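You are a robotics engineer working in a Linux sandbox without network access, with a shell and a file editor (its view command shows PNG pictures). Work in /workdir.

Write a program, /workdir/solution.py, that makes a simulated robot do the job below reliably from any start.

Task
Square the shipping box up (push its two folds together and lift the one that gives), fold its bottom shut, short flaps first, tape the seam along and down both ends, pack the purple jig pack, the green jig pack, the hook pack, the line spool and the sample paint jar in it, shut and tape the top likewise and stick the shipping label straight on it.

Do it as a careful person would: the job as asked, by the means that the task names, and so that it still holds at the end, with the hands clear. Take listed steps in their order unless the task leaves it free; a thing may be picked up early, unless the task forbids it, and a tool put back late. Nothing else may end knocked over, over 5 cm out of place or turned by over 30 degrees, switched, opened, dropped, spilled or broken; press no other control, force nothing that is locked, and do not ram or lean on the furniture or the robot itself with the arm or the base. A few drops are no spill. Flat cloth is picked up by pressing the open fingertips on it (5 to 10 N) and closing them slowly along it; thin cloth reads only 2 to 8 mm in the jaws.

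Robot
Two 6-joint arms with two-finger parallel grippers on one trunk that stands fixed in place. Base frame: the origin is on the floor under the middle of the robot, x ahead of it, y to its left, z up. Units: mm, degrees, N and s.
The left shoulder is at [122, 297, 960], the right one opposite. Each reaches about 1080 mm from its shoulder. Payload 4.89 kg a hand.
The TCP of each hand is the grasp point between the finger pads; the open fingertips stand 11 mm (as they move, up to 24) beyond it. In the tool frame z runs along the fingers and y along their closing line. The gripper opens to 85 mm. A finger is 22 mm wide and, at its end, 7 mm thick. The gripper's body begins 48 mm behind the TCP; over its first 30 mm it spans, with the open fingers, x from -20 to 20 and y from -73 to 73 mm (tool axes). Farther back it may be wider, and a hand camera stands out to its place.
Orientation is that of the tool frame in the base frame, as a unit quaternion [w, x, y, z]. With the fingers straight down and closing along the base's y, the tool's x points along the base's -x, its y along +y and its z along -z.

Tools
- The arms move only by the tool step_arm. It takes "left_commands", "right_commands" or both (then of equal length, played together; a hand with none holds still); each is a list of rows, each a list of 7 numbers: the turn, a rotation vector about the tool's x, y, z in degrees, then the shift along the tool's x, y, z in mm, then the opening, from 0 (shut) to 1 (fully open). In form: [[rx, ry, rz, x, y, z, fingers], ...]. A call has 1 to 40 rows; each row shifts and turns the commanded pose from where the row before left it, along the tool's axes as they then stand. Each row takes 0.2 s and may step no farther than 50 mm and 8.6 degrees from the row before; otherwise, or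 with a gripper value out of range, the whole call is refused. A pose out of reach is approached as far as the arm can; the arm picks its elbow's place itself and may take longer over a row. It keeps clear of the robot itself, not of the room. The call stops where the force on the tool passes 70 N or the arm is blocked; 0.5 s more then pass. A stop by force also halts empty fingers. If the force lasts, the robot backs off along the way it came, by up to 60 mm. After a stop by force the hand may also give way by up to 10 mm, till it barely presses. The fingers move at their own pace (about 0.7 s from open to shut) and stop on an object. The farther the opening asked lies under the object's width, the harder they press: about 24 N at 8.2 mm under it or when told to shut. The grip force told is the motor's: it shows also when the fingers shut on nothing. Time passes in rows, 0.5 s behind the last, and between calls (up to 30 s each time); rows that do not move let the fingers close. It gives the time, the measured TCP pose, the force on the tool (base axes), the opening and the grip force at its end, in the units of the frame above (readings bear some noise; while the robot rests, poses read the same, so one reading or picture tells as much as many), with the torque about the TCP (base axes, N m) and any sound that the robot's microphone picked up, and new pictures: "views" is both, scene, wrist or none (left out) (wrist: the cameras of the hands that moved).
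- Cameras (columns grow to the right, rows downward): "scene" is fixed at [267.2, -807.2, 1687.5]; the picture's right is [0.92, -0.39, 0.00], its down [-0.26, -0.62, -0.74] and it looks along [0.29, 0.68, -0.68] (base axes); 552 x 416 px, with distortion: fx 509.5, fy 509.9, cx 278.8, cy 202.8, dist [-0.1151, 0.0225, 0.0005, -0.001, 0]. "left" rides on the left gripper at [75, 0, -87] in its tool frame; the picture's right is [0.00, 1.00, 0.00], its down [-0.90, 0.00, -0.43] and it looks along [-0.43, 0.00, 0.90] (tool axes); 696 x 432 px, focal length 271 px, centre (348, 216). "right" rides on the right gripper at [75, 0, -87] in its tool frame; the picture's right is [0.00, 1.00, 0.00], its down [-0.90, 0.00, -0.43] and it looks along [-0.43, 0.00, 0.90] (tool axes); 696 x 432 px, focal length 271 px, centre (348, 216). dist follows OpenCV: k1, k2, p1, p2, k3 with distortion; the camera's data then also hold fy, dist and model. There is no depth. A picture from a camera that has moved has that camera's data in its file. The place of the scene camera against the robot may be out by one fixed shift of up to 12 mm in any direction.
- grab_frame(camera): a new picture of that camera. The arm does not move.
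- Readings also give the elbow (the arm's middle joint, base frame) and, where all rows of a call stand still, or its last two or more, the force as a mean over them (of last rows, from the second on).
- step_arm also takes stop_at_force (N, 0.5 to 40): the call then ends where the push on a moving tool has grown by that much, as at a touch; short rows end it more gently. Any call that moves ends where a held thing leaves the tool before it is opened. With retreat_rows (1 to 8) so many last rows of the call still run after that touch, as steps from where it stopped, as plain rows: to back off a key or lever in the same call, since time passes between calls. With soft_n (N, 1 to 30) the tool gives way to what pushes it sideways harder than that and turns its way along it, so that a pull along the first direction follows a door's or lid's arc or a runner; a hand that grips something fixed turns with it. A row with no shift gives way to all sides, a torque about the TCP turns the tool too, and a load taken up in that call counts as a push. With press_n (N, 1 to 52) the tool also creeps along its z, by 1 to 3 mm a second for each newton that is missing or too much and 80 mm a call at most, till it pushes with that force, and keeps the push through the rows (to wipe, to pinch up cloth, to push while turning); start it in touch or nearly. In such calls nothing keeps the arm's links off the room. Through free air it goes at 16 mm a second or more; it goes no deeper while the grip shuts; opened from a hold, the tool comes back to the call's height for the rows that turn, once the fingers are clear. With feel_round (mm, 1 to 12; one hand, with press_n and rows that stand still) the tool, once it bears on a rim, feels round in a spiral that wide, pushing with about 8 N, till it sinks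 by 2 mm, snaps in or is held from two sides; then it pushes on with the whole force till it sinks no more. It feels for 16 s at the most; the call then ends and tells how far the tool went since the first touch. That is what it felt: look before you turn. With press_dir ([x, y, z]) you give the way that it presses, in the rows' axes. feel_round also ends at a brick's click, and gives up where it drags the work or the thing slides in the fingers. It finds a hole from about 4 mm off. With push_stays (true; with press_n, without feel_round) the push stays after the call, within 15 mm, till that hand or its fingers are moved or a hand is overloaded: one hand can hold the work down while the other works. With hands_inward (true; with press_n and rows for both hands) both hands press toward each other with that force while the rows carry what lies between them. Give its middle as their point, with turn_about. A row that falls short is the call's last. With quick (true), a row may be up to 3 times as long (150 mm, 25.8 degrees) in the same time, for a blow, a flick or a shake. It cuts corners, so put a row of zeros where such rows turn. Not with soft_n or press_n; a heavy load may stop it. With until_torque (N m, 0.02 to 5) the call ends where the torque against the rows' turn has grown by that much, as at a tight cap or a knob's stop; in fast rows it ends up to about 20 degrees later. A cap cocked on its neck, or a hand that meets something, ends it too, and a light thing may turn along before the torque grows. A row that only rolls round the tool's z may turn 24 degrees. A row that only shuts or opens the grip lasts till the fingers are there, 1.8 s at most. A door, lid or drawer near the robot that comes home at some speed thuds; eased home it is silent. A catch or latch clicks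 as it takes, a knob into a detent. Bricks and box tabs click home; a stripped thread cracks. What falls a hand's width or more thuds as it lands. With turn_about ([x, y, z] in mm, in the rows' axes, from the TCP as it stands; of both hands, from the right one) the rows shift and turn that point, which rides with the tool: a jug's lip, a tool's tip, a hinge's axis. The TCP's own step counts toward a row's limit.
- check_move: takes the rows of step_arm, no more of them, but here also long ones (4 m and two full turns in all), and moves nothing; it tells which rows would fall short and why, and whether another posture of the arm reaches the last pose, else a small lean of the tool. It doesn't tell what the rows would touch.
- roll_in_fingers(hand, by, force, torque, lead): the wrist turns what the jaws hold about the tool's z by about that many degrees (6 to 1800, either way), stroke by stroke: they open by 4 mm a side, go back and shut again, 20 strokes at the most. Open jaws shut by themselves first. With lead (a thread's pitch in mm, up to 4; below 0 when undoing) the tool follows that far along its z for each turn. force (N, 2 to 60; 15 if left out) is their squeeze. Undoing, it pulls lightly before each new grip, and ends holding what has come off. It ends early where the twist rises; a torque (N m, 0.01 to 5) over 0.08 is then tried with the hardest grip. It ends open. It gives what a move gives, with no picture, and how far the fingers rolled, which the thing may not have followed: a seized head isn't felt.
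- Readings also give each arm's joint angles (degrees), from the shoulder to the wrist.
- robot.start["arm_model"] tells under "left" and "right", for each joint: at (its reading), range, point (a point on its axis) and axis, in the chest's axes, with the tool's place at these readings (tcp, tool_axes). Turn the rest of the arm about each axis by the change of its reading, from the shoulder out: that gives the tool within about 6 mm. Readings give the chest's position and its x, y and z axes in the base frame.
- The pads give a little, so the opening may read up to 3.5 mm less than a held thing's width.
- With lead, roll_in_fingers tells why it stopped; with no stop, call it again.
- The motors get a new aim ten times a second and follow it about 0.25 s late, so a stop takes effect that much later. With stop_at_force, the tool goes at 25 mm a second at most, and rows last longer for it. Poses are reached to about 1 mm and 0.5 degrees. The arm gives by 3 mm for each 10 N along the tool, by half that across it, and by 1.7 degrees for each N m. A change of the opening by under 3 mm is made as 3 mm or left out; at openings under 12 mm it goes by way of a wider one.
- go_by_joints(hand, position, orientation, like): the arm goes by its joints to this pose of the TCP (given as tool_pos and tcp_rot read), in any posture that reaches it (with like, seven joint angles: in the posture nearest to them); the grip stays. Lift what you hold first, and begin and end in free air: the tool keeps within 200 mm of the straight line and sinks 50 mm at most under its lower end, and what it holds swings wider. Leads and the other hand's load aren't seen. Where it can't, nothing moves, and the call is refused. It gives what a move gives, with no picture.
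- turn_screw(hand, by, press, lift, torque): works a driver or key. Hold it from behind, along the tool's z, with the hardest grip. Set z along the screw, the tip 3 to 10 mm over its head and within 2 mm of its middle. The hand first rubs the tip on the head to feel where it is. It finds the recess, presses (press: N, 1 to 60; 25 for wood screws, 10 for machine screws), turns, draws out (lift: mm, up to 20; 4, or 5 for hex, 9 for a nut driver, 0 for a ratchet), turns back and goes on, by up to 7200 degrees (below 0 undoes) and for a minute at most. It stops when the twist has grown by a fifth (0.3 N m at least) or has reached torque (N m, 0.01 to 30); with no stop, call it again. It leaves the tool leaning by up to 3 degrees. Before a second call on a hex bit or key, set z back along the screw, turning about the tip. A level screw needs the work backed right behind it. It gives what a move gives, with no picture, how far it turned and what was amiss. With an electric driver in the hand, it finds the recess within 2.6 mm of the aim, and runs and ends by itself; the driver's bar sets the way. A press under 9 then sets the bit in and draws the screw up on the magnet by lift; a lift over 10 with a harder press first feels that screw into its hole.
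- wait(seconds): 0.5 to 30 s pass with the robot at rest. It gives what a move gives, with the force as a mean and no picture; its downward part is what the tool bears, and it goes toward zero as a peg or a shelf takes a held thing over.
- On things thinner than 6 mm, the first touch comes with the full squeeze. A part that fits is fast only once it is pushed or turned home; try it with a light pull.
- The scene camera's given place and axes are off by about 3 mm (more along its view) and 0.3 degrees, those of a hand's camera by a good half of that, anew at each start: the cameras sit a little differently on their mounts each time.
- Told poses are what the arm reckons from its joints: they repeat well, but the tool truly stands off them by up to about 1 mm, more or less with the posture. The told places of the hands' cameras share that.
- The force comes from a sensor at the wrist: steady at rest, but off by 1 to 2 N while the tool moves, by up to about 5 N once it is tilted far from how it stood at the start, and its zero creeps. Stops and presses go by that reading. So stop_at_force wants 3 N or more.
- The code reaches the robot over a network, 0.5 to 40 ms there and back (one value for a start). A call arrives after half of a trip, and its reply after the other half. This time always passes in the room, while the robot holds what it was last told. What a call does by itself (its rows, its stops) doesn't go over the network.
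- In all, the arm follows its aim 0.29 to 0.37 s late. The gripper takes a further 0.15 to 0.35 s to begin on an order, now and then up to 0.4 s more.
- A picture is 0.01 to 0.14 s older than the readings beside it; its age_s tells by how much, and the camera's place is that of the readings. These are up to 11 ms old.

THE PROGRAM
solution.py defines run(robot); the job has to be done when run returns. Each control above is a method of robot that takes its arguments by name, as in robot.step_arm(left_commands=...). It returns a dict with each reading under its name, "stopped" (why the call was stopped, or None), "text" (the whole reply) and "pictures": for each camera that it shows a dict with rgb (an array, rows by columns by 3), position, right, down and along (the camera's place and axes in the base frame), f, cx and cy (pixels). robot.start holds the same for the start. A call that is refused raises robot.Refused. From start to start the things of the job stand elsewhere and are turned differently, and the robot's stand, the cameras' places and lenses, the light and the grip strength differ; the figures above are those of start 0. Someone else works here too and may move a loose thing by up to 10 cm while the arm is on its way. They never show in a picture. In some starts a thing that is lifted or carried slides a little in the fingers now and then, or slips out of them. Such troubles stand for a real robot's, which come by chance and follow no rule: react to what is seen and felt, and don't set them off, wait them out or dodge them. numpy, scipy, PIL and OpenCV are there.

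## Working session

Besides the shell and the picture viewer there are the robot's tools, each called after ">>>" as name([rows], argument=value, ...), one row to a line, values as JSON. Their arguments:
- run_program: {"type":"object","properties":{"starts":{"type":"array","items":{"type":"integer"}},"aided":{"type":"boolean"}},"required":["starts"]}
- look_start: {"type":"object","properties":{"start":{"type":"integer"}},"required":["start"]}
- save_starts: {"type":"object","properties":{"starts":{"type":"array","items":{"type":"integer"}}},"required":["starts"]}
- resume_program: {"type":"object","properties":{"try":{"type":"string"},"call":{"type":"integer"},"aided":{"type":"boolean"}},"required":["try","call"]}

Start 0 reads:
time_s: 0.0
left_tool_pos: [587.5, 534.7, 995.2]
left_tcp_rot: [0.0, 0.0, 1.0, 0.0]
left_contact_force: [0.0, 0.0, 0.0]
left_torque: [0.0, 0.0, 0.0]
left_opening: 85.1
left_grip_force: 0.1
left_joint angles: [-26.6, 7.9, 0.0, 103.6, 111.5, 90.0, -26.7]
left_elbow: [115.1, 440.0, 1380.9]
right_tool_pos: [560.5, 12.1, 1090.6]
right_tcp_rot: [0.001, 0.0, 1.0, 0.0]
right_contact_force: [0.0, 0.0, 0.0]
right_torque: [0.0, 0.0, 0.0]
right_opening: 85.1
right_grip_force: 0.1
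right_joint angles: [29.1, 21.5, 0.0, 71.8, 93.4, 90.0, 29.1]
right_elbow: [193.0, -338.1, 1355.0]
chest position: [-0.1, -0.2, 959.9]
chest axes: [[1.0, 0.0, 0.0], [0.0, 1.0, 0.0], [0.0, 0.0, 1.0]]
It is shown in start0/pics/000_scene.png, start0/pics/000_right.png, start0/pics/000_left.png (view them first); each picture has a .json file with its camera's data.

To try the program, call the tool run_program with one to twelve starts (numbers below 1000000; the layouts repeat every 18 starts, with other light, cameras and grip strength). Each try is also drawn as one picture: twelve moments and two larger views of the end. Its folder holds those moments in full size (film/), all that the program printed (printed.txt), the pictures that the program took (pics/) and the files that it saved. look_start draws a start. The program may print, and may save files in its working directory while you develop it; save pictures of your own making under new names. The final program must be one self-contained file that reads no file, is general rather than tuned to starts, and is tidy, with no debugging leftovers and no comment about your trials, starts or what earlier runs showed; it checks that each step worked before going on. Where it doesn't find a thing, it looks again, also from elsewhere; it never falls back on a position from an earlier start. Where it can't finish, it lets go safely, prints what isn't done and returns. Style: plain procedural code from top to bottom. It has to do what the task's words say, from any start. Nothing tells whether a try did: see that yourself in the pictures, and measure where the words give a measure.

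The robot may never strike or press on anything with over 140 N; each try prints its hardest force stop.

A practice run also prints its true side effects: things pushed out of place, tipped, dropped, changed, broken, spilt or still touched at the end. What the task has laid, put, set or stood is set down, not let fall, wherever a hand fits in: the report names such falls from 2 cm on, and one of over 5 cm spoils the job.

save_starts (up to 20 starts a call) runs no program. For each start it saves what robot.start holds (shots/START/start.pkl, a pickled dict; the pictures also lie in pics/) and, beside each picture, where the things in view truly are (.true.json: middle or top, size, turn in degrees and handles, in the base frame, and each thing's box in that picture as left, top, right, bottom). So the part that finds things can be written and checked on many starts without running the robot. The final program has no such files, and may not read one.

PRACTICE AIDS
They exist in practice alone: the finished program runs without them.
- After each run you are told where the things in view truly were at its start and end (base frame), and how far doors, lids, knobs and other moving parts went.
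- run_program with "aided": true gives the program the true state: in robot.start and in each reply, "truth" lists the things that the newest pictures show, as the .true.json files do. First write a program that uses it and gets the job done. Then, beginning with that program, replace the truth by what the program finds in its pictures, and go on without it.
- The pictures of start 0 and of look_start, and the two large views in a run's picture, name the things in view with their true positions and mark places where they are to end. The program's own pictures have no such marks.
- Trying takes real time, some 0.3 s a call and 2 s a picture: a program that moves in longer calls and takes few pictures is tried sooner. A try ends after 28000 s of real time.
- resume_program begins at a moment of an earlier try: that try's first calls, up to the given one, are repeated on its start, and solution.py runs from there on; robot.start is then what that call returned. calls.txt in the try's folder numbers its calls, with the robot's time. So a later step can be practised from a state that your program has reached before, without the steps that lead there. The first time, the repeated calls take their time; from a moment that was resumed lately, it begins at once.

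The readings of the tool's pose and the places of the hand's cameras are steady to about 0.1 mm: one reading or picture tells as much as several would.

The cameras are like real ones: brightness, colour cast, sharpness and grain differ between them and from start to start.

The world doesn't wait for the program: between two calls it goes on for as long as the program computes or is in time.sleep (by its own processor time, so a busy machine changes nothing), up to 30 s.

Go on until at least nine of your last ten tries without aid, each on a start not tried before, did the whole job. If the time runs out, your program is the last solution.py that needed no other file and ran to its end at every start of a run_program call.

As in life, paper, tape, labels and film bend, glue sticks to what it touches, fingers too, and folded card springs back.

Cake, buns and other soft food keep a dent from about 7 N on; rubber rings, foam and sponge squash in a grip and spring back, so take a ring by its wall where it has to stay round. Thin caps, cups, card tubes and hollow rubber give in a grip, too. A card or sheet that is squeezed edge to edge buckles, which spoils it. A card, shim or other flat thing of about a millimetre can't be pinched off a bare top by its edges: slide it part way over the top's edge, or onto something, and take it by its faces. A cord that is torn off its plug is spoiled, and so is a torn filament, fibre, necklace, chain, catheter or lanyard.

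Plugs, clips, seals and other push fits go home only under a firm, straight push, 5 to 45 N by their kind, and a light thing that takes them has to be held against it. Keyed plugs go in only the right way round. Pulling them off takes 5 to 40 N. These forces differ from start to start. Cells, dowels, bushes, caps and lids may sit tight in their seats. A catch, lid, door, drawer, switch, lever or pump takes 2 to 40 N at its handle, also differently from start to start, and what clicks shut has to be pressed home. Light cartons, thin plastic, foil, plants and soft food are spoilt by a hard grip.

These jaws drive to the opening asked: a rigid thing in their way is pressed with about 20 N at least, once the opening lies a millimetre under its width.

```bash
cd /workdir; ls -laR . | head -50; cat start0/pics/*.json; nproc; free -g; python3 --version
```

```text
.:
total 16
drwxr-xr-x  4 agent agent 4096 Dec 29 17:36 .
drwxr-xr-x 22 root  root  4096 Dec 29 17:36 ..
drwxr-xr-x  2 agent agent 4096 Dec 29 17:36 pics
drwxr-xr-x  3 agent agent 4096 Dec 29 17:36 start0

./pics:
total 8
drwxr-xr-x 2 agent agent 4096 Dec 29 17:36 .
drwxr-xr-x 4 agent agent 4096 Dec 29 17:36 ..

./start0:
total 12
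drwxr-xr-x 3 agent agent 4096 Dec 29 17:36 .
drwxr-xr-x 4 agent agent 4096 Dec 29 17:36 ..
drwxr-xr-x 2 agent agent 4096 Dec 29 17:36 pics

./start0/pics:
total 1072
drwxr-xr-x 2 agent agent   4096 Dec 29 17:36 .
drwxr-xr-x 3 agent agent   4096 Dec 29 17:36 ..
-rw-r--r-- 1 agent agent    195 Jan  1  1970 000_left.json
-rw-r--r-- 1 agent agent 375780 Jan  1  1970 000_left.png
-rw-r--r-- 1 agent agent    194 Jan  1  1970 000_right.json
-rw-r--r-- 1 agent agent 367611 Jan  1  1970 000_right.png
-rw-r--r-- 1 agent agent    275 Jan  1  1970 000_scene.json
-rw-r--r-- 1 agent agent 328488 Jan  1  1970 000_scene.png
{"position": [512.4, 534.1, 1083.1], "right": [-0.0009, 1.0, -0.0022], "down": [0.9029, 0.0018, 0.4298], "along": [0.4298, -0.0017, -0.9029], "f": 271.1, "cx": 348.0, "cy": 216.0, "age_s": 0.034}{"position": [485.4, 12.0, 1178.5], "right": [-0.0019, 1.0, -0.0013], "down": [0.9025, 0.0022, 0.4308], "along": [0.4308, -0.0003, -0.9025], "f": 271.1, "cx": 348.0, "cy": 216.0, "age_s": 0.031}{"position": [267.2, -807.2, 1687.5], "right": [0.9205, -0.3908, 0.0], "down": [-0.2642, -0.6224, -0.7368], "along": [0.2879, 0.6782, -0.6761], "f": 509.5, "cx": 278.8, "cy": 202.8, "fy": 509.9, "dist": [-0.1151, 0.0225, 0.0005, -0.001, 0], "model": "radial", "age_s": 0.029}2
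               total        used        free      shared  buff/cache   available
Mem:               3           0           3           0           0           3
Swap:              0           0           0
Python 3.13.15
```

View /workdir/start0/pics/000_scene.png

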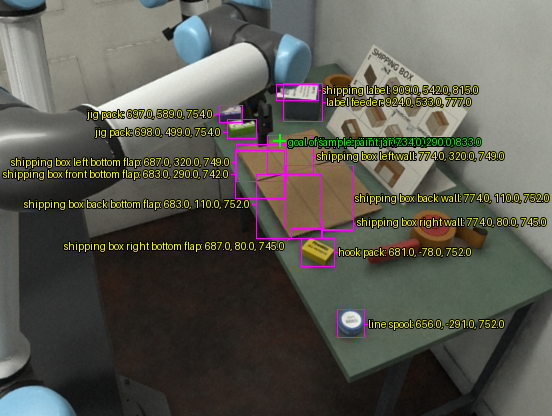

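View /workdir/start0/pics/000_right.png

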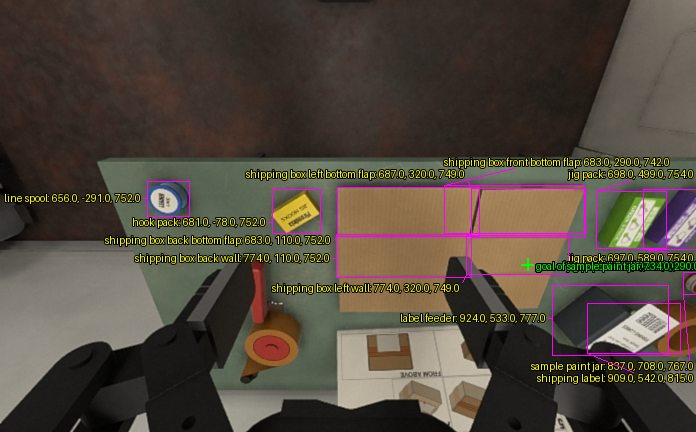

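View /workdir/start0/pics/000_left.png

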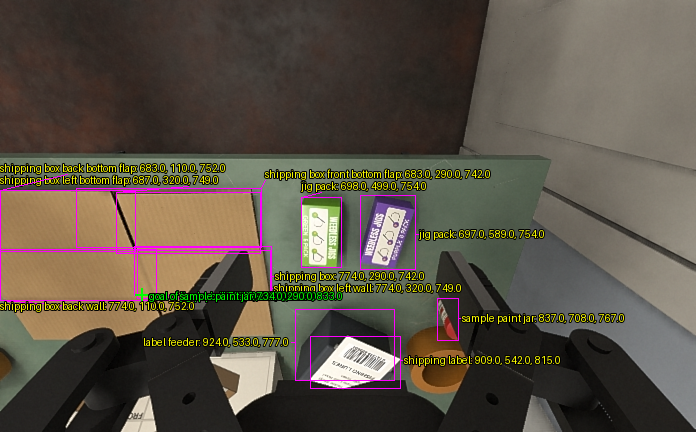

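>>> save_starts(starts=[0,1,2,3,4,5,6,7,8,9,10,11,12,13,14,15,16,17])

```text
shots/0: start.pkl, pics/000_scene.true.json, pics/000_right.true.json, pics/000_left.true.json
shots/1: start.pkl, pics/000_scene.true.json, pics/000_right.true.json, pics/000_left.true.json
shots/2: start.pkl, pics/000_scene.true.json, pics/000_right.true.json, pics/000_left.true.json
shots/3: start.pkl, pics/000_scene.true.json, pics/000_right.true.json, pics/000_left.true.json
shots/4: start.pkl, pics/000_scene.true.json, pics/000_right.true.json, pics/000_left.true.json
shots/5: start.pkl, pics/000_scene.true.json, pics/000_right.true.json, pics/000_left.true.json
shots/6: start.pkl, pics/000_scene.true.json, pics/000_right.true.json, pics/000_left.true.json
shots/7: start.pkl, pics/000_scene.true.json, pics/000_right.true.json, pics/000_left.true.json
shots/8: start.pkl, pics/000_scene.true.json, pics/000_right.true.json, pics/000_left.true.json
shots/9: start.pkl, pics/000_scene.true.json, pics/000_right.true.json, pics/000_left.true.json
shots/10: start.pkl, pics/000_scene.true.json, pics/000_right.true.json, pics/000_left.true.json
shots/11: start.pkl, pics/000_scene.true.json, pics/000_right.true.json, pics/000_left.true.json
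shots/12: start.pkl, pics/000_scene.true.json, pics/000_right.true.json, pics/000_left.true.json
shots/13: start.pkl, pics/000_scene.true.json, pics/000_right.true.json, pics/000_left.true.json
shots/14: start.pkl, pics/000_scene.true.json, pics/000_right.true.json, pics/000_left.true.json
shots/15: start.pkl, pics/000_scene.true.json, pics/000_right.true.json, pics/000_left.true.json
shots/16: start.pkl, pics/000_scene.true.json, pics/000_right.true.json, pics/000_left.true.json
shots/17: start.pkl, pics/000_scene.true.json, pics/000_right.true.json, pics/000_left.true.json
```

```bash
cd /workdir; ls -R shots/0; cat shots/0/pics/000_scene.true.json; echo; cat shots/0/pics/000_right.true.json; echo; python3 -c "
import pickle
d=pickle.load(open('shots/0/start.pkl','rb'))
for k,v in d.items():
    if k=='pictures':
        for c,p in v.items(): print(c,{a:(b.shape if hasattr(b,'shape') else b) for a,b in p.items()})
    else: print(k,':',v)
"
```

```text
shots/0:
pics
start.pkl

shots/0/pics:
000_left.json
000_left.png
000_left.true.json
000_right.json
000_right.png
000_right.true.json
000_scene.json
000_scene.png
000_scene.true.json
{"time_s": 0.0, "things": [{"name": "shipping box", "centre": [774.0, 290.0, 742.0], "size": [240.0, 91.0, 4.0], "yaw": -90.0, "tilt": 0, "foot_top_z": [740.0, 743.0]}, {"name": "jig pack", "centre": [697.0, 589.0, 754.0], "size": [95.0, 50.0, 28.0], "yaw": 168.0, "tilt": 0, "foot_top_z": [740.0, 768.0], "box": [219, 105, 242, 122]}, {"name": "shipping box inside", "top": [734.0, 290.0, 833.0], "size": [228.0, 168.0], "yaw": -90.0}, {"name": "jig pack", "centre": [698.0, 499.0, 754.0], "size": [95.0, 50.0, 28.0], "yaw": -4.0, "tilt": 0, "foot_top_z": [740.0, 768.0], "box": [227, 119, 256, 138]}, {"name": "hook pack", "centre": [681.0, -78.0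, 752.0], "size": [70.0, 42.0, 24.0], "yaw": -58.0, "tilt": 0, "foot_top_z": [740.0, 764.0], "box": [301, 238, 334, 266]}, {"name": "line spool", "centre": [656.0, -291.0, 752.0], "size": [54.0, 54.0, 24.0], "yaw": 163.0, "tilt": 0, "foot_top_z": [740.0, 764.0], "box": [337, 309, 364, 337]}, {"name": "sample paint jar", "centre": [837.0, 708.0, 767.0], "size": [48.0, 48.0, 55.0], "yaw": 7.0, "tilt": 0, "foot_top_z": [740.0, 795.0]}, {"name": "shipping label", "centre": [909.0, 542.0, 815.0], "size": [92.0, 130.0, 0.0], "yaw": -121.0, "tilt": 0, "foot_top_z": [815.0, 816.0], "box": [276, 84, 318, 100]}, {"name": "shipping box left bottom flap", "centre": [687.0, 320.0, 749.0], "handles": [[649.0, 291.0, 750.0]], "moves": "turns", "axis": [0.0, -1.0, 0.03], "pivot": [732.0, 320.0, 749.0], "now": 0.0, "shut_open": [90.0, 0.0], "box": [236, 144, 286, 181]}, {"name": "shipping box front bottom flap", "centre": [683.0, 290.0, 742.0], "handles": [[645.0, 329.0, 742.0]], "moves": "turns", "axis": [0.0, 1.0, 0.0], "pivot": [728.0, 290.0, 742.0], "now": 0.0, "shut_open": [90.0, 0.0], "box": [235, 150, 284, 198]}, {"name": "shipping box back bottom flap", "centre": [683.0, 110.0, 752.0], "handles": [[645.0, 71.0, 752.0]], "moves": "turns", "axis": [0.0, -1.0, 0.0], "pivot": [728.0, 110.0, 752.0], "now": 0.0, "shut_open": [90.0, 0.0], "box": [256, 174, 321, 238]}, {"name": "shipping box right bottom flap", "centre": [687.0, 80.0, 745.0], "handles": [[649.0, 109.0, 744.0]], "moves": "turns", "axis": [0.0, 1.0, -0.03], "pivot": [732.0, 80.0, 745.0], "now": -0.0, "shut_open": [90.0, 0.0], "box": [291, 228, 322, 238]}, {"name": "shipping box left wall", "centre": [774.0, 320.0, 749.0], "moves": "turns", "axis": [-1.0, 0.0, 0.0], "pivot": [774.0, 230.0, 750.0], "now": 2.0, "shut_open": [90.0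, 0.0], "box": [267, 135, 313, 173]}, {"name": "label feeder", "centre": [924.0, 533.0, 777.0], "size": [120.0, 118.0, 75.0], "yaw": -121.0, "tilt": 0, "foot_top_z": [740.0, 815.0], "box": [283, 83, 322, 121]}, {"name": "shipping box right wall", "centre": [774.0, 80.0, 745.0], "moves": "turns", "axis": [-1.0, 0.0, 0.0], "pivot": [774.0, 170.0, 743.0], "now": 2.0, "shut_open": [90.0, 0.0], "box": [323, 219, 353, 230]}, {"name": "shipping box back wall", "centre": [774.0, 110.0, 752.0], "moves": "turns", "axis": [-1.0, 0.0, 0.0], "pivot": [774.0, -10.0, 750.0], "now": 178.0, "shut_open": [90.0, 0.0], "box": [285, 165, 353, 229]}]}
{"time_s": 0.0, "things": [{"name": "shipping box", "centre": [774.0, 290.0, 742.0], "size": [240.0, 91.0, 4.0], "yaw": -90.0, "tilt": 0, "foot_top_z": [740.0, 743.0]}, {"name": "jig pack", "centre": [697.0, 589.0, 754.0], "size": [95.0, 50.0, 28.0], "yaw": 168.0, "tilt": 0, "foot_top_z": [740.0, 768.0], "box": [643, 189, 696, 249]}, {"name": "shipping box inside", "top": [734.0, 290.0, 833.0], "size": [228.0, 168.0], "yaw": -90.0}, {"name": "jig pack", "centre": [698.0, 499.0, 754.0], "size": [95.0, 50.0, 28.0], "yaw": -4.0, "tilt": 0, "foot_top_z": [740.0, 768.0], "box": [596, 191, 666, 248]}, {"name": "hook pack", "centre": [681.0, -78.0, 752.0], "size": [70.0, 42.0, 24.0], "yaw": -58.0, "tilt": 0, "foot_top_z": [740.0, 764.0], "box": [272, 189, 320, 233]}, {"name": "line spool", "centre": [656.0, -291.0, 752.0], "size": [54.0, 54.0, 24.0], "yaw": 163.0, "tilt": 0, "foot_top_z": [740.0, 764.0], "box": [147, 181, 189, 216]}, {"name": "sample paint jar", "centre": [837.0, 708.0, 767.0], "size": [48.0, 48.0, 55.0], "yaw": 7.0, "tilt": 0, "foot_top_z": [740.0, 795.0], "box": [683, 272, 696, 294]}, {"name": "shipping label", "centre": [909.0, 542.0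, 815.0], "size": [92.0, 130.0, 0.0], "yaw": -121.0, "tilt": 0, "foot_top_z": [815.0, 816.0], "box": [587, 303, 680, 353]}, {"name": "shipping box left bottom flap", "centre": [687.0, 320.0, 749.0], "handles": [[649.0, 291.0, 750.0]], "moves": "turns", "axis": [0.0, -1.0, 0.03], "pivot": [732.0, 320.0, 749.0], "now": 0.0, "shut_open": [90.0, 0.0], "box": [471, 188, 585, 237]}, {"name": "shipping box front bottom flap", "centre": [683.0, 290.0, 742.0], "handles": [[645.0, 329.0, 742.0]], "moves": "turns", "axis": [0.0, 1.0, 0.0], "pivot": [728.0, 290.0, 742.0], "now": 0.0, "shut_open": [90.0, 0.0], "box": [444, 185, 584, 233]}, {"name": "shipping box back bottom flap", "centre": [683.0, 110.0, 752.0], "handles": [[645.0, 71.0, 752.0]], "moves": "turns", "axis": [0.0, -1.0, 0.0], "pivot": [728.0, 110.0, 752.0], "now": 0.0, "shut_open": [90.0, 0.0], "box": [337, 187, 479, 236]}, {"name": "shipping box right bottom flap", "centre": [687.0, 80.0, 745.0], "handles": [[649.0, 109.0, 744.0]], "moves": "turns", "axis": [0.0, 1.0, -0.03], "pivot": [732.0, 80.0, 745.0], "now": -0.0, "shut_open": [90.0, 0.0]}, {"name": "shipping box left wall", "centre": [774.0, 320.0, 749.0], "moves": "turns", "axis": [-1.0, 0.0, 0.0], "pivot": [774.0, 230.0, 750.0], "now": 2.0, "shut_open": [90.0, 0.0], "box": [466, 235, 568, 274]}, {"name": "label feeder", "centre": [924.0, 533.0, 777.0], "size": [120.0, 118.0, 75.0], "yaw": -121.0, "tilt": 0, "foot_top_z": [740.0, 815.0], "box": [552, 285, 668, 355]}, {"name": "shipping box right wall", "centre": [774.0, 80.0, 745.0], "moves": "turns", "axis": [-1.0, 0.0, 0.0], "pivot": [774.0, 170.0, 743.0], "now": 2.0, "shut_open": [90.0, 0.0]}, {"name": "shipping box back wall", "centre": [774.0, 110.0, 752.0], "moves": "turns", "axis": [-1.0, 0.0, 0.0], "pivot":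 [774.0, -10.0, 750.0], "now": 178.0, "shut_open": [90.0, 0.0], "box": [336, 234, 471, 277]}]}
stopped : None
text : time_s: 0.0
left_tool_pos: [587.5, 534.7, 995.2]
left_tcp_rot: [0.0, 0.0, 1.0, 0.0]
left_contact_force: [0.0, 0.0, 0.0]
left_torque: [0.0, 0.0, 0.0]
left_opening: 85.1
left_grip_force: 0.1
left_joint angles: [-26.6, 7.9, 0.0, 103.6, 111.5, 90.0, -26.7]
left_elbow: [115.1, 440.0, 1380.9]
right_tool_pos: [560.5, 12.1, 1090.6]
right_tcp_rot: [0.001, 0.0, 1.0, 0.0]
right_contact_force: [0.0, 0.0, 0.0]
right_torque: [0.0, 0.0, 0.0]
right_opening: 85.1
right_grip_force: 0.1
right_joint angles: [29.1, 21.5, 0.0, 71.8, 93.4, 90.0, 29.1]
right_elbow: [193.0, -338.1, 1355.0]
chest position: [-0.1, -0.2, 959.9]
chest axes: [[1.0, 0.0, 0.0], [0.0, 1.0, 0.0], [0.0, 0.0, 1.0]]
time_s : 0.0
left_tool_pos : [587.5, 534.7, 995.2]
left_tcp_rot : [0.0, 0.0, 1.0, 0.0]
left_contact_force : [0.0, 0.0, 0.0]
left_torque : [0.0, 0.0, 0.0]
left_opening : 85.1
left_grip_force : 0.1
left_joint angles : [-26.6, 7.9, 0.0, 103.6, 111.5, 90.0, -26.7]
left_elbow : [115.1, 440.0, 1380.9]
right_tool_pos : [560.5, 12.1, 1090.6]
right_tcp_rot : [0.001, 0.0, 1.0, 0.0]
right_contact_force : [0.0, 0.0, 0.0]
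right_torque : [0.0, 0.0, 0.0]
right_opening : 85.1
right_grip_force : 0.1
right_joint angles : [29.1, 21.5, 0.0, 71.8, 93.4, 90.0, 29.1]
right_elbow : [193.0, -338.1, 1355.0]
chest position : [-0.1, -0.2, 959.9]
chest axes : [[1.0, 0.0, 0.0], [0.0, 1.0, 0.0], [0.0, 0.0, 1.0]]
scene {'position': (3,), 'right': (3,), 'down': (3,), 'along': (3,), 'f': 509.5, 'cx': 278.8, 'cy': 202.8, 'fy': 509.9, 'dist': (5,), 'model': 'radial', 'age_s': 0.029, 'rgb': (416, 552, 3)}
right {'position': (3,), 'right': (3,), 'down': (3,), 'along': (3,), 'f': 271.1, 'cx': 348.0, 'cy': 216.0, 'age_s': 0.031, 'rgb': (432, 696, 3)}
left {'position': (3,), 'right': (3,), 'down': (3,), 'along': (3,), 'f': 271.1, 'cx': 348.0, 'cy': 216.0, 'age_s': 0.034, 'rgb': (432, 696, 3)}
arm_model : {'left': {'at': [-26.64, 7.88, 0.0, 103.64, 111.54, 89.99, -26.69], 'range': [[-170.0, 170.0], [-95.0, 112.0], [0.0, 0.0], [2.0, 164.0], [-66.0, 273.0], [-170.0, 170.0], [-175.0, 175.0]], 'point': [[60.0, 420.0, 0.0], [121.9, 296.7, 0.0], [121.9, 296.7, 0.0], [115.2, 439.9, 421.0], [441.2, 603.4, 277.2], [498.1, 489.9, 277.2], [587.5, 534.7, 177.2]], 'axis': [[0.0, 0.0, -1.0], [-0.4484, 0.8938, 0.0], [0.0, 0.0, 0.0], [-0.4484, 0.8938, 0.0], [0.4484, -0.8938, 0.0], [0.8938, 0.4484, 0.0003], [-0.0003, 0.0, 1.0]], 'slides': [False, False, False, False, False, False, False], 'tcp': [587.6, 534.7, 35.2], 'tool_axes': [[-1.0, 0.0008, -0.0003], [0.0008, 1.0, 0.0], [0.0003, 0.0, -1.0]]}, 'right': {'at': [29.11, 21.5, 0.0, 71.85, 93.43, 90.0, 29.09], 'range': [[-170.0, 170.0], [-95.0, 112.0], [0.0, 0.0], [2.0, 164.0], [-66.0, 273.0], [-170.0, 170.0], [-175.0, 175.0]], 'point': [[60.0, -420.0, 0.0], [-7.1, -299.4, 0.0], [-7.1, -299.4, 0.0], [192.7, -338.1, 395.4], [534.6, -147.8, 372.6], [472.8, -36.8, 372.6], [560.3, 11.9, 272.7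]], 'axis': [[0.0, 0.0, 1.0], [-0.4864, 0.8737, 0.0], [0.0, 0.0, 0.0], [-0.4864, 0.8737, 0.0], [0.4864, -0.8737, 0.0], [-0.8737, -0.4864, -0.0015], [0.0013, 0.0007, -1.0]], 'slides': [False, False, False, False, False, False, False], 'tcp': [560.5, 12.0, 130.7], 'tool_axes': [[-1.0, -0.0003, -0.0013], [-0.0003, 1.0, 0.0007], [0.0013, 0.0007, -1.0]]}}
```

```bash
cd /workdir; cat > summ.py <<'E'
import json,pickle
for s in range(18):
    d=pickle.load(open(f'shots/{s}/start.pkl','rb'))
    T={}
    for c in ['scene','left','right']:
        for t in json.load(open(f'shots/{s}/pics/000_{c}.true.json'))['things']:
            T[(t['name'],tuple(t.get('centre',t.get('top'))))]=t
    print('==',s,d['left_tool_pos'],d['right_tool_pos'],d['chest position'], d['pictures']['scene']['position'].round())
    for k,t in T.items():
        if 'flap' in k[0] or ('wall' in k[0] and 'back' not in k[0]): continue
        print('   ',k[0],k[1],t.get('size'),t.get('yaw'),t.get('pivot',''),t.get('now',''))
E
python3 summ.py
python3 -c "
import pickle,numpy as np
from PIL import Image
for c in ['scene','left','right']:
  for h in range(2):
    ims=[pickle.load(open(f'shots/{s}/start.pkl','rb'))['pictures'][c]['rgb'] for s in range(9*h,9*h+9)]
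    H=max(i.shape[0] for i in ims);W=max(i.shape[1] for i in ims)
    o=np.zeros((3*H,3*W,3),np.uint8)
    for k,i in enumerate(ims): o[k//3*H:k//3*H+i.shape[0],k%3*W:k%3*W+i.shape[1]]=i
    Image.fromarray(o).save(f'/tmp/m_{c}{h}.png')
"
```

```text
== 0 [587.5, 534.7, 995.2] [560.5, 12.1, 1090.6] [-0.1, -0.2, 959.9] [ 267. -807. 1688.]
    shipping box (774.0, 290.0, 742.0) [240.0, 91.0, 4.0] -90.0  
    jig pack (697.0, 589.0, 754.0) [95.0, 50.0, 28.0] 168.0  
    shipping box inside (734.0, 290.0, 833.0) [228.0, 168.0] -90.0  
    jig pack (698.0, 499.0, 754.0) [95.0, 50.0, 28.0] -4.0  
    hook pack (681.0, -78.0, 752.0) [70.0, 42.0, 24.0] -58.0  
    line spool (656.0, -291.0, 752.0) [54.0, 54.0, 24.0] 163.0  
    sample paint jar (837.0, 708.0, 767.0) [48.0, 48.0, 55.0] 7.0  
    shipping label (909.0, 542.0, 815.0) [92.0, 130.0, 0.0] -121.0  
    label feeder (924.0, 533.0, 777.0) [120.0, 118.0, 75.0] -121.0  
    shipping box back wall (774.0, 110.0, 752.0) None None [774.0, -10.0, 750.0] 178.0
== 1 [515.5, 615.3, 1008.5] [473.7, 33.7, 1005.6] [-0.1, -0.2, 959.8] [ 527. -622. 1886.]
    jig pack (730.0, 520.0, 754.0) [95.0, 50.0, 28.0] -19.0  
    shipping box inside (784.0, 290.0, 833.0) [228.0, 168.0] -90.0  
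    jig pack (847.0, 668.0, 754.0) [95.0, 50.0, 28.0] -112.0  
    hook pack (715.0, -82.0, 752.0) [70.0, 42.0, 24.0] -61.0  
    line spool (676.0, -223.0, 752.0) [54.0, 54.0, 24.0] 5.0  
    sample paint jar (751.0, 643.0, 767.0) [48.0, 48.0, 55.0] 153.0  
    shipping label (907.0, 498.0, 815.0) [92.0, 130.0, 0.0] -87.0  
    shipping box back wall (824.0, 110.0, 752.0) None None [824.0, -10.0, 750.0] 178.0
== 2 [620.4, 516.5, 1097.2] [473.3, 21.3, 1103.8] [-0.2, -0.0, 960.1] [ 411. -276. 1693.]
    shipping box (774.0, 240.0, 742.0) [240.0, 91.0, 4.0] -90.0  
    jig pack (678.0, 467.0, 754.0) [95.0, 50.0, 28.0] 28.0  
    shipping box inside (734.0, 240.0, 833.0) [228.0, 168.0] -90.0  
    jig pack (813.0, 642.0, 754.0) [95.0, 50.0, 28.0] 81.0  
    hook pack (719.0, -104.0, 752.0) [70.0, 42.0, 24.0] 116.0  
    line spool (735.0, -250.0, 752.0) [54.0, 54.0, 24.0] -3.0  
    sample paint jar (702.0, 561.0, 767.0) [48.0, 48.0, 55.0] -33.0  
    shipping label (830.0, 459.0, 815.0) [92.0, 130.0, 0.0] -102.0  
    label feeder (848.0, 455.0, 777.0) [120.0, 118.0, 75.0] -102.0  
== 3 [598.2, 532.4, 1006.1] [558.9, -36.0, 1093.3] [-0.1, -0.3, 959.9] [ 577. -458. 1633.]
    shipping box (824.0, 290.0, 742.0) [240.0, 91.0, 4.0] -90.0  
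    jig pack (753.0, 537.0, 754.0) [95.0, 50.0, 28.0] 134.0  
    shipping box inside (784.0, 290.0, 833.0) [228.0, 168.0] -90.0  
    jig pack (722.0, 674.0, 754.0) [95.0, 50.0, 28.0] 66.0  
    hook pack (727.0, -44.0, 752.0) [70.0, 42.0, 24.0] 156.0  
    line spool (822.0, -275.0, 752.0) [54.0, 54.0, 24.0] 91.0  
    sample paint jar (852.0, 694.0, 767.0) [48.0, 48.0, 55.0] 85.0  
    shipping label (890.0, 503.0, 815.0) [92.0, 130.0, 0.0] -71.0  
    label feeder (907.0, 509.0, 777.0) [120.0, 118.0, 75.0] -71.0  
== 4 [469.4, 370.4, 1089.7] [474.4, 8.3, 1102.6] [0.1, 0.1, 959.9] [ 455.  685. 1675.]
    shipping box (824.0, 240.0, 742.0) [240.0, 91.0, 4.0] -90.0  
    jig pack (725.0, 532.0, 754.0) [95.0, 50.0, 28.0] 137.0  
    shipping box inside (784.0, 240.0, 833.0) [228.0, 168.0] -90.0  
    jig pack (724.0, 402.0, 754.0) [95.0, 50.0, 28.0] 179.0  
    hook pack (753.0, -90.0, 752.0) [70.0, 42.0, 24.0] -1.0  
    line spool (705.0, -285.0, 752.0) [54.0, 54.0, 24.0] -70.0  
    sample paint jar (864.0, 625.0, 767.0) [48.0, 48.0, 55.0] 83.0  
    shipping label (840.0, 456.0, 815.0) [92.0, 130.0, 0.0] -86.0  
== 5 [502.6, 469.8, 1057.8] [560.0, 10.8, 1081.0] [-0.1, 0.0, 960.1] [ 574. -597. 1475.]
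    shipping box (824.0, 240.0, 742.0) [240.0, 91.0, 4.0] -90.0  
    jig pack (734.0, 663.0, 754.0) [95.0, 50.0, 28.0] 172.0  
    shipping box inside (784.0, 240.0, 833.0) [228.0, 168.0] -90.0  
    jig pack (759.0, 508.0, 754.0) [95.0, 50.0, 28.0] 137.0  
    hook pack (727.0, -113.0, 752.0) [70.0, 42.0, 24.0] -96.0  
    line spool (725.0, -281.0, 752.0) [54.0, 54.0, 24.0] 149.0  
    sample paint jar (842.0, 650.0, 767.0) [48.0, 48.0, 55.0] 112.0  
    shipping label (933.0, 467.0, 815.0) [92.0, 130.0, 0.0] -112.0  
    shipping box back wall (824.0, 60.0, 752.0) None None [824.0, -60.0, 750.0] 178.0
== 6 [488.5, 466.4, 1020.7] [560.9, -0.9, 1056.4] [-0.1, 0.2, 960.2] [ 568. -507. 1570.]
    jig pack (761.0, 519.0, 754.0) [95.0, 50.0, 28.0] 166.0  
    shipping box inside (734.0, 290.0, 833.0) [228.0, 168.0] -90.0  
    jig pack (736.0, 642.0, 754.0) [95.0, 50.0, 28.0] 42.0  
    hook pack (687.0, -49.0, 752.0) [70.0, 42.0, 24.0] 62.0  
    line spool (697.0, -269.0, 752.0) [54.0, 54.0, 24.0] -88.0  
    sample paint jar (641.0, 705.0, 767.0) [48.0, 48.0, 55.0] 82.0  
    shipping label (922.0, 509.0, 815.0) [92.0, 130.0, 0.0] -93.0  
    shipping box back wall (774.0, 110.0, 752.0) None None [774.0, -10.0, 750.0] 178.0
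== 7 [594.5, 504.1, 1059.4] [560.4, -13.1, 1025.5] [0.1, 0.1, 960.1] [ 513. -385. 1556.]
    shipping box (824.0, 240.0, 742.0) [240.0, 91.0, 4.0] -90.0  
    jig pack (775.0, 557.0, 754.0) [95.0, 50.0, 28.0] 19.0  
    shipping box inside (784.0, 240.0, 833.0) [228.0, 168.0] -90.0  
    jig pack (775.0, 453.0, 754.0) [95.0, 50.0, 28.0] -9.0  
    hook pack (734.0, -102.0, 752.0) [70.0, 42.0, 24.0] -10.0  
    line spool (711.0, -179.0, 752.0) [54.0, 54.0, 24.0] -164.0  
    sample paint jar (853.0, 691.0, 767.0) [48.0, 48.0, 55.0] -116.0  
    shipping label (915.0, 456.0, 815.0) [92.0, 130.0, 0.0] -91.0  
    shipping box back wall (824.0, 60.0, 752.0) None None [824.0, -60.0, 750.0] 178.0
    label feeder (933.0, 456.0, 777.0) [120.0, 118.0, 75.0] -91.0  
== 8 [456.7, 501.7, 1049.2] [557.4, -57.7, 1088.5] [0.3, 0.0, 960.0] [ 402.  804. 1696.]
    jig pack (693.0, 551.0, 754.0) [95.0, 50.0, 28.0] -12.0  
    shipping box inside (734.0, 290.0, 833.0) [228.0, 168.0] -90.0  
    jig pack (692.0, 723.0, 754.0) [95.0, 50.0, 28.0] 58.0  
    hook pack (731.0, -158.0, 752.0) [70.0, 42.0, 24.0] -164.0  
    line spool (715.0, -263.0, 752.0) [54.0, 54.0, 24.0] 29.0  
    sample paint jar (823.0, 647.0, 767.0) [48.0, 48.0, 55.0] 0.0  
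    shipping label (907.0, 512.0, 815.0) [92.0, 130.0, 0.0] -107.0  
    shipping box back wall (774.0, 110.0, 752.0) None None [774.0, -10.0, 750.0] 178.0
== 9 [511.8, 468.8, 1094.7] [470.5, 58.1, 1070.9] [-0.2, 0.0, 960.0] [ 377. -237. 1674.]
    jig pack (726.0, 594.0, 754.0) [95.0, 50.0, 28.0] 167.0  
    shipping box inside (734.0, 340.0, 833.0) [228.0, 168.0] -90.0  
    jig pack (787.0, 502.0, 754.0) [95.0, 50.0, 28.0] -14.0  
    hook pack (711.0, -78.0, 752.0) [70.0, 42.0, 24.0] 62.0  
    line spool (716.0, -212.0, 752.0) [54.0, 54.0, 24.0] 111.0  
    sample paint jar (804.0, 697.0, 767.0) [48.0, 48.0, 55.0] 66.0  
    shipping label (912.0, 580.0, 815.0) [92.0, 130.0, 0.0] -84.0  
== 10 [465.1, 387.8, 1028.1] [559.9, 6.1, 1077.4] [0.1, -0.1, 960.0] [ 392.  804. 1585.]
    shipping box (824.0, 240.0, 742.0) [240.0, 91.0, 4.0] -90.0  
    jig pack (702.0, 551.0, 754.0) [95.0, 50.0, 28.0] 163.0  
    shipping box inside (784.0, 240.0, 833.0) [228.0, 168.0] -90.0  
    jig pack (729.0, 415.0, 754.0) [95.0, 50.0, 28.0] -174.0  
    hook pack (792.0, -102.0, 752.0) [70.0, 42.0, 24.0] 177.0  
    line spool (708.0, -309.0, 752.0) [54.0, 54.0, 24.0] 118.0  
    sample paint jar (802.0, 652.0, 767.0) [48.0, 48.0, 55.0] -165.0  
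    shipping label (843.0, 487.0, 815.0) [92.0, 130.0, 0.0] -84.0  
    shipping box back wall (824.0, 60.0, 752.0) None None [824.0, -60.0, 750.0] 178.0
== 11 [579.3, 476.9, 1051.6] [472.0, -45.8, 1102.0] [-0.1, 0.1, 960.1] [ 441. -465. 1550.]
    shipping box (824.0, 240.0, 742.0) [240.0, 91.0, 4.0] -90.0  
    jig pack (789.0, 484.0, 754.0) [95.0, 50.0, 28.0] 53.0  
    shipping box inside (784.0, 240.0, 833.0) [228.0, 168.0] -90.0  
    jig pack (766.0, 649.0, 754.0) [95.0, 50.0, 28.0] 62.0  
    hook pack (742.0, -149.0, 752.0) [70.0, 42.0, 24.0] 101.0  
    line spool (739.0, -242.0, 752.0) [54.0, 54.0, 24.0] 79.0  
    sample paint jar (690.0, 465.0, 767.0) [48.0, 48.0, 55.0] 63.0  
    shipping label (905.0, 451.0, 815.0) [92.0, 130.0, 0.0] -102.0  
    label feeder (923.0, 448.0, 777.0) [120.0, 118.0, 75.0] -102.0  
== 12 [550.8, 536.1, 1000.7] [559.4, -37.7, 1030.5] [0.1, -0.1, 960.1] [ 521. -482. 1549.]
    shipping box (824.0, 290.0, 742.0) [240.0, 91.0, 4.0] -90.0  
    jig pack (781.0, 545.0, 754.0) [95.0, 50.0, 28.0] 3.0  
    shipping box inside (784.0, 290.0, 833.0) [228.0, 168.0] -90.0  
    jig pack (714.0, 460.0, 754.0) [95.0, 50.0, 28.0] 1.0  
    hook pack (716.0, -120.0, 752.0) [70.0, 42.0, 24.0] -93.0  
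    line spool (756.0, -245.0, 752.0) [54.0, 54.0, 24.0] 71.0  
    sample paint jar (787.0, 657.0, 767.0) [48.0, 48.0, 55.0] -110.0  
    shipping label (942.0, 517.0, 815.0) [92.0, 130.0, 0.0] -76.0  
    shipping box back wall (824.0, 110.0, 752.0) None None [824.0, -10.0, 750.0] 178.0
== 13 [525.6, 578.0, 1001.0] [559.8, -35.1, 1026.2] [0.1, -0.0, 960.1] [ 512. -466. 1615.]
    shipping box (824.0, 290.0, 742.0) [240.0, 91.0, 4.0] -90.0  
    jig pack (816.0, 696.0, 754.0) [95.0, 50.0, 28.0] -100.0  
    shipping box inside (784.0, 290.0, 833.0) [228.0, 168.0] -90.0  
    jig pack (722.0, 465.0, 754.0) [95.0, 50.0, 28.0] -5.0  
    hook pack (795.0, -138.0, 752.0) [70.0, 42.0, 24.0] -8.0  
    line spool (832.0, -261.0, 752.0) [54.0, 54.0, 24.0] -46.0  
    sample paint jar (705.0, 679.0, 767.0) [48.0, 48.0, 55.0] -98.0  
    shipping label (875.0, 513.0, 815.0) [92.0, 130.0, 0.0] -97.0  
    shipping box back wall (824.0, 110.0, 752.0) None None [824.0, -10.0, 750.0] 178.0
    label feeder (893.0, 511.0, 777.0) [120.0, 118.0, 75.0] -97.0  
== 14 [511.2, 471.8, 1039.4] [560.2, 9.4, 1080.1] [-0.1, 0.0, 959.9] [ 398.  728. 1673.]
    shipping box (834.0, 238.0, 742.0) [240.0, 91.0, 4.0] -94.0  
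    jig pack (835.0, 537.0, 754.0) [95.0, 50.0, 28.0] 85.0  
    shipping box inside (794.0, 241.0, 833.0) [228.0, 168.0] -94.0  
    jig pack (800.0, 428.0, 754.0) [95.0, 50.0, 28.0] 18.0  
    hook pack (734.0, -152.0, 752.0) [70.0, 42.0, 24.0] -145.0  
    line spool (686.0, -281.0, 752.0) [54.0, 54.0, 24.0] -53.0  
    sample paint jar (698.0, 687.0, 767.0) [48.0, 48.0, 55.0] 52.0  
    shipping label (954.0, 488.0, 815.0) [92.0, 130.0, 0.0] -79.0  
    shipping box back wall (822.0, 58.0, 752.0) None None [814.0, -61.0, 750.0] 178.0
== 15 [454.8, 459.3, 1008.6] [560.9, -8.3, 1018.4] [0.2, 0.1, 960.0] [ 372.  711. 1678.]
    shipping box (774.0, 240.0, 742.0) [240.0, 91.0, 4.0] -90.0  
    jig pack (814.0, 663.0, 754.0) [95.0, 50.0, 28.0] 130.0  
    shipping box inside (734.0, 240.0, 833.0) [228.0, 168.0] -90.0  
    jig pack (762.0, 518.0, 754.0) [95.0, 50.0, 28.0] -29.0  
    hook pack (683.0, -123.0, 752.0) [70.0, 42.0, 24.0] 14.0  
    line spool (722.0, -227.0, 752.0) [54.0, 54.0, 24.0] 152.0  
    sample paint jar (676.0, 637.0, 767.0) [48.0, 48.0, 55.0] -134.0  
    shipping label (898.0, 456.0, 815.0) [92.0, 130.0, 0.0] -100.0  
    shipping box back wall (774.0, 60.0, 752.0) None None [774.0, -60.0, 750.0] 178.0
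== 16 [458.6, 458.3, 1010.2] [559.4, -31.7, 1084.2] [-0.2, 0.1, 960.0] [ 443.  664. 1646.]
    shipping box (824.0, 240.0, 742.0) [240.0, 91.0, 4.0] -90.0  
    jig pack (724.0, 552.0, 754.0) [95.0, 50.0, 28.0] -6.0  
    shipping box inside (784.0, 240.0, 833.0) [228.0, 168.0] -90.0  
    jig pack (740.0, 448.0, 754.0) [95.0, 50.0, 28.0] 151.0  
    hook pack (772.0, -95.0, 752.0) [70.0, 42.0, 24.0] 149.0  
    line spool (724.0, -204.0, 752.0) [54.0, 54.0, 24.0] -137.0  
    sample paint jar (848.0, 606.0, 767.0) [48.0, 48.0, 55.0] -177.0  
    shipping label (882.0, 483.0, 815.0) [92.0, 130.0, 0.0] -71.0  
    shipping box back wall (824.0, 60.0, 752.0) None None [824.0, -60.0, 750.0] 178.0
== 17 [476.0, 483.8, 1076.7] [560.4, -18.2, 1040.1] [-0.1, 0.1, 959.9] [ 494. -397. 1590.]
    jig pack (731.0, 545.0, 754.0) [95.0, 50.0, 28.0] -104.0  
    shipping box inside (784.0, 240.0, 833.0) [228.0, 168.0] -90.0  
    jig pack (731.0, 435.0, 754.0) [95.0, 50.0, 28.0] -3.0  
    hook pack (729.0, -116.0, 752.0) [70.0, 42.0, 24.0] -127.0  
    line spool (817.0, -204.0, 752.0) [54.0, 54.0, 24.0] 97.0  
    sample paint jar (809.0, 686.0, 767.0) [48.0, 48.0, 55.0] -165.0  
    shipping label (886.0, 487.0, 815.0) [92.0, 130.0, 0.0] -79.0  
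    shipping box back wall (824.0, 60.0, 752.0) None None [824.0, -60.0, 750.0] 178.0
```

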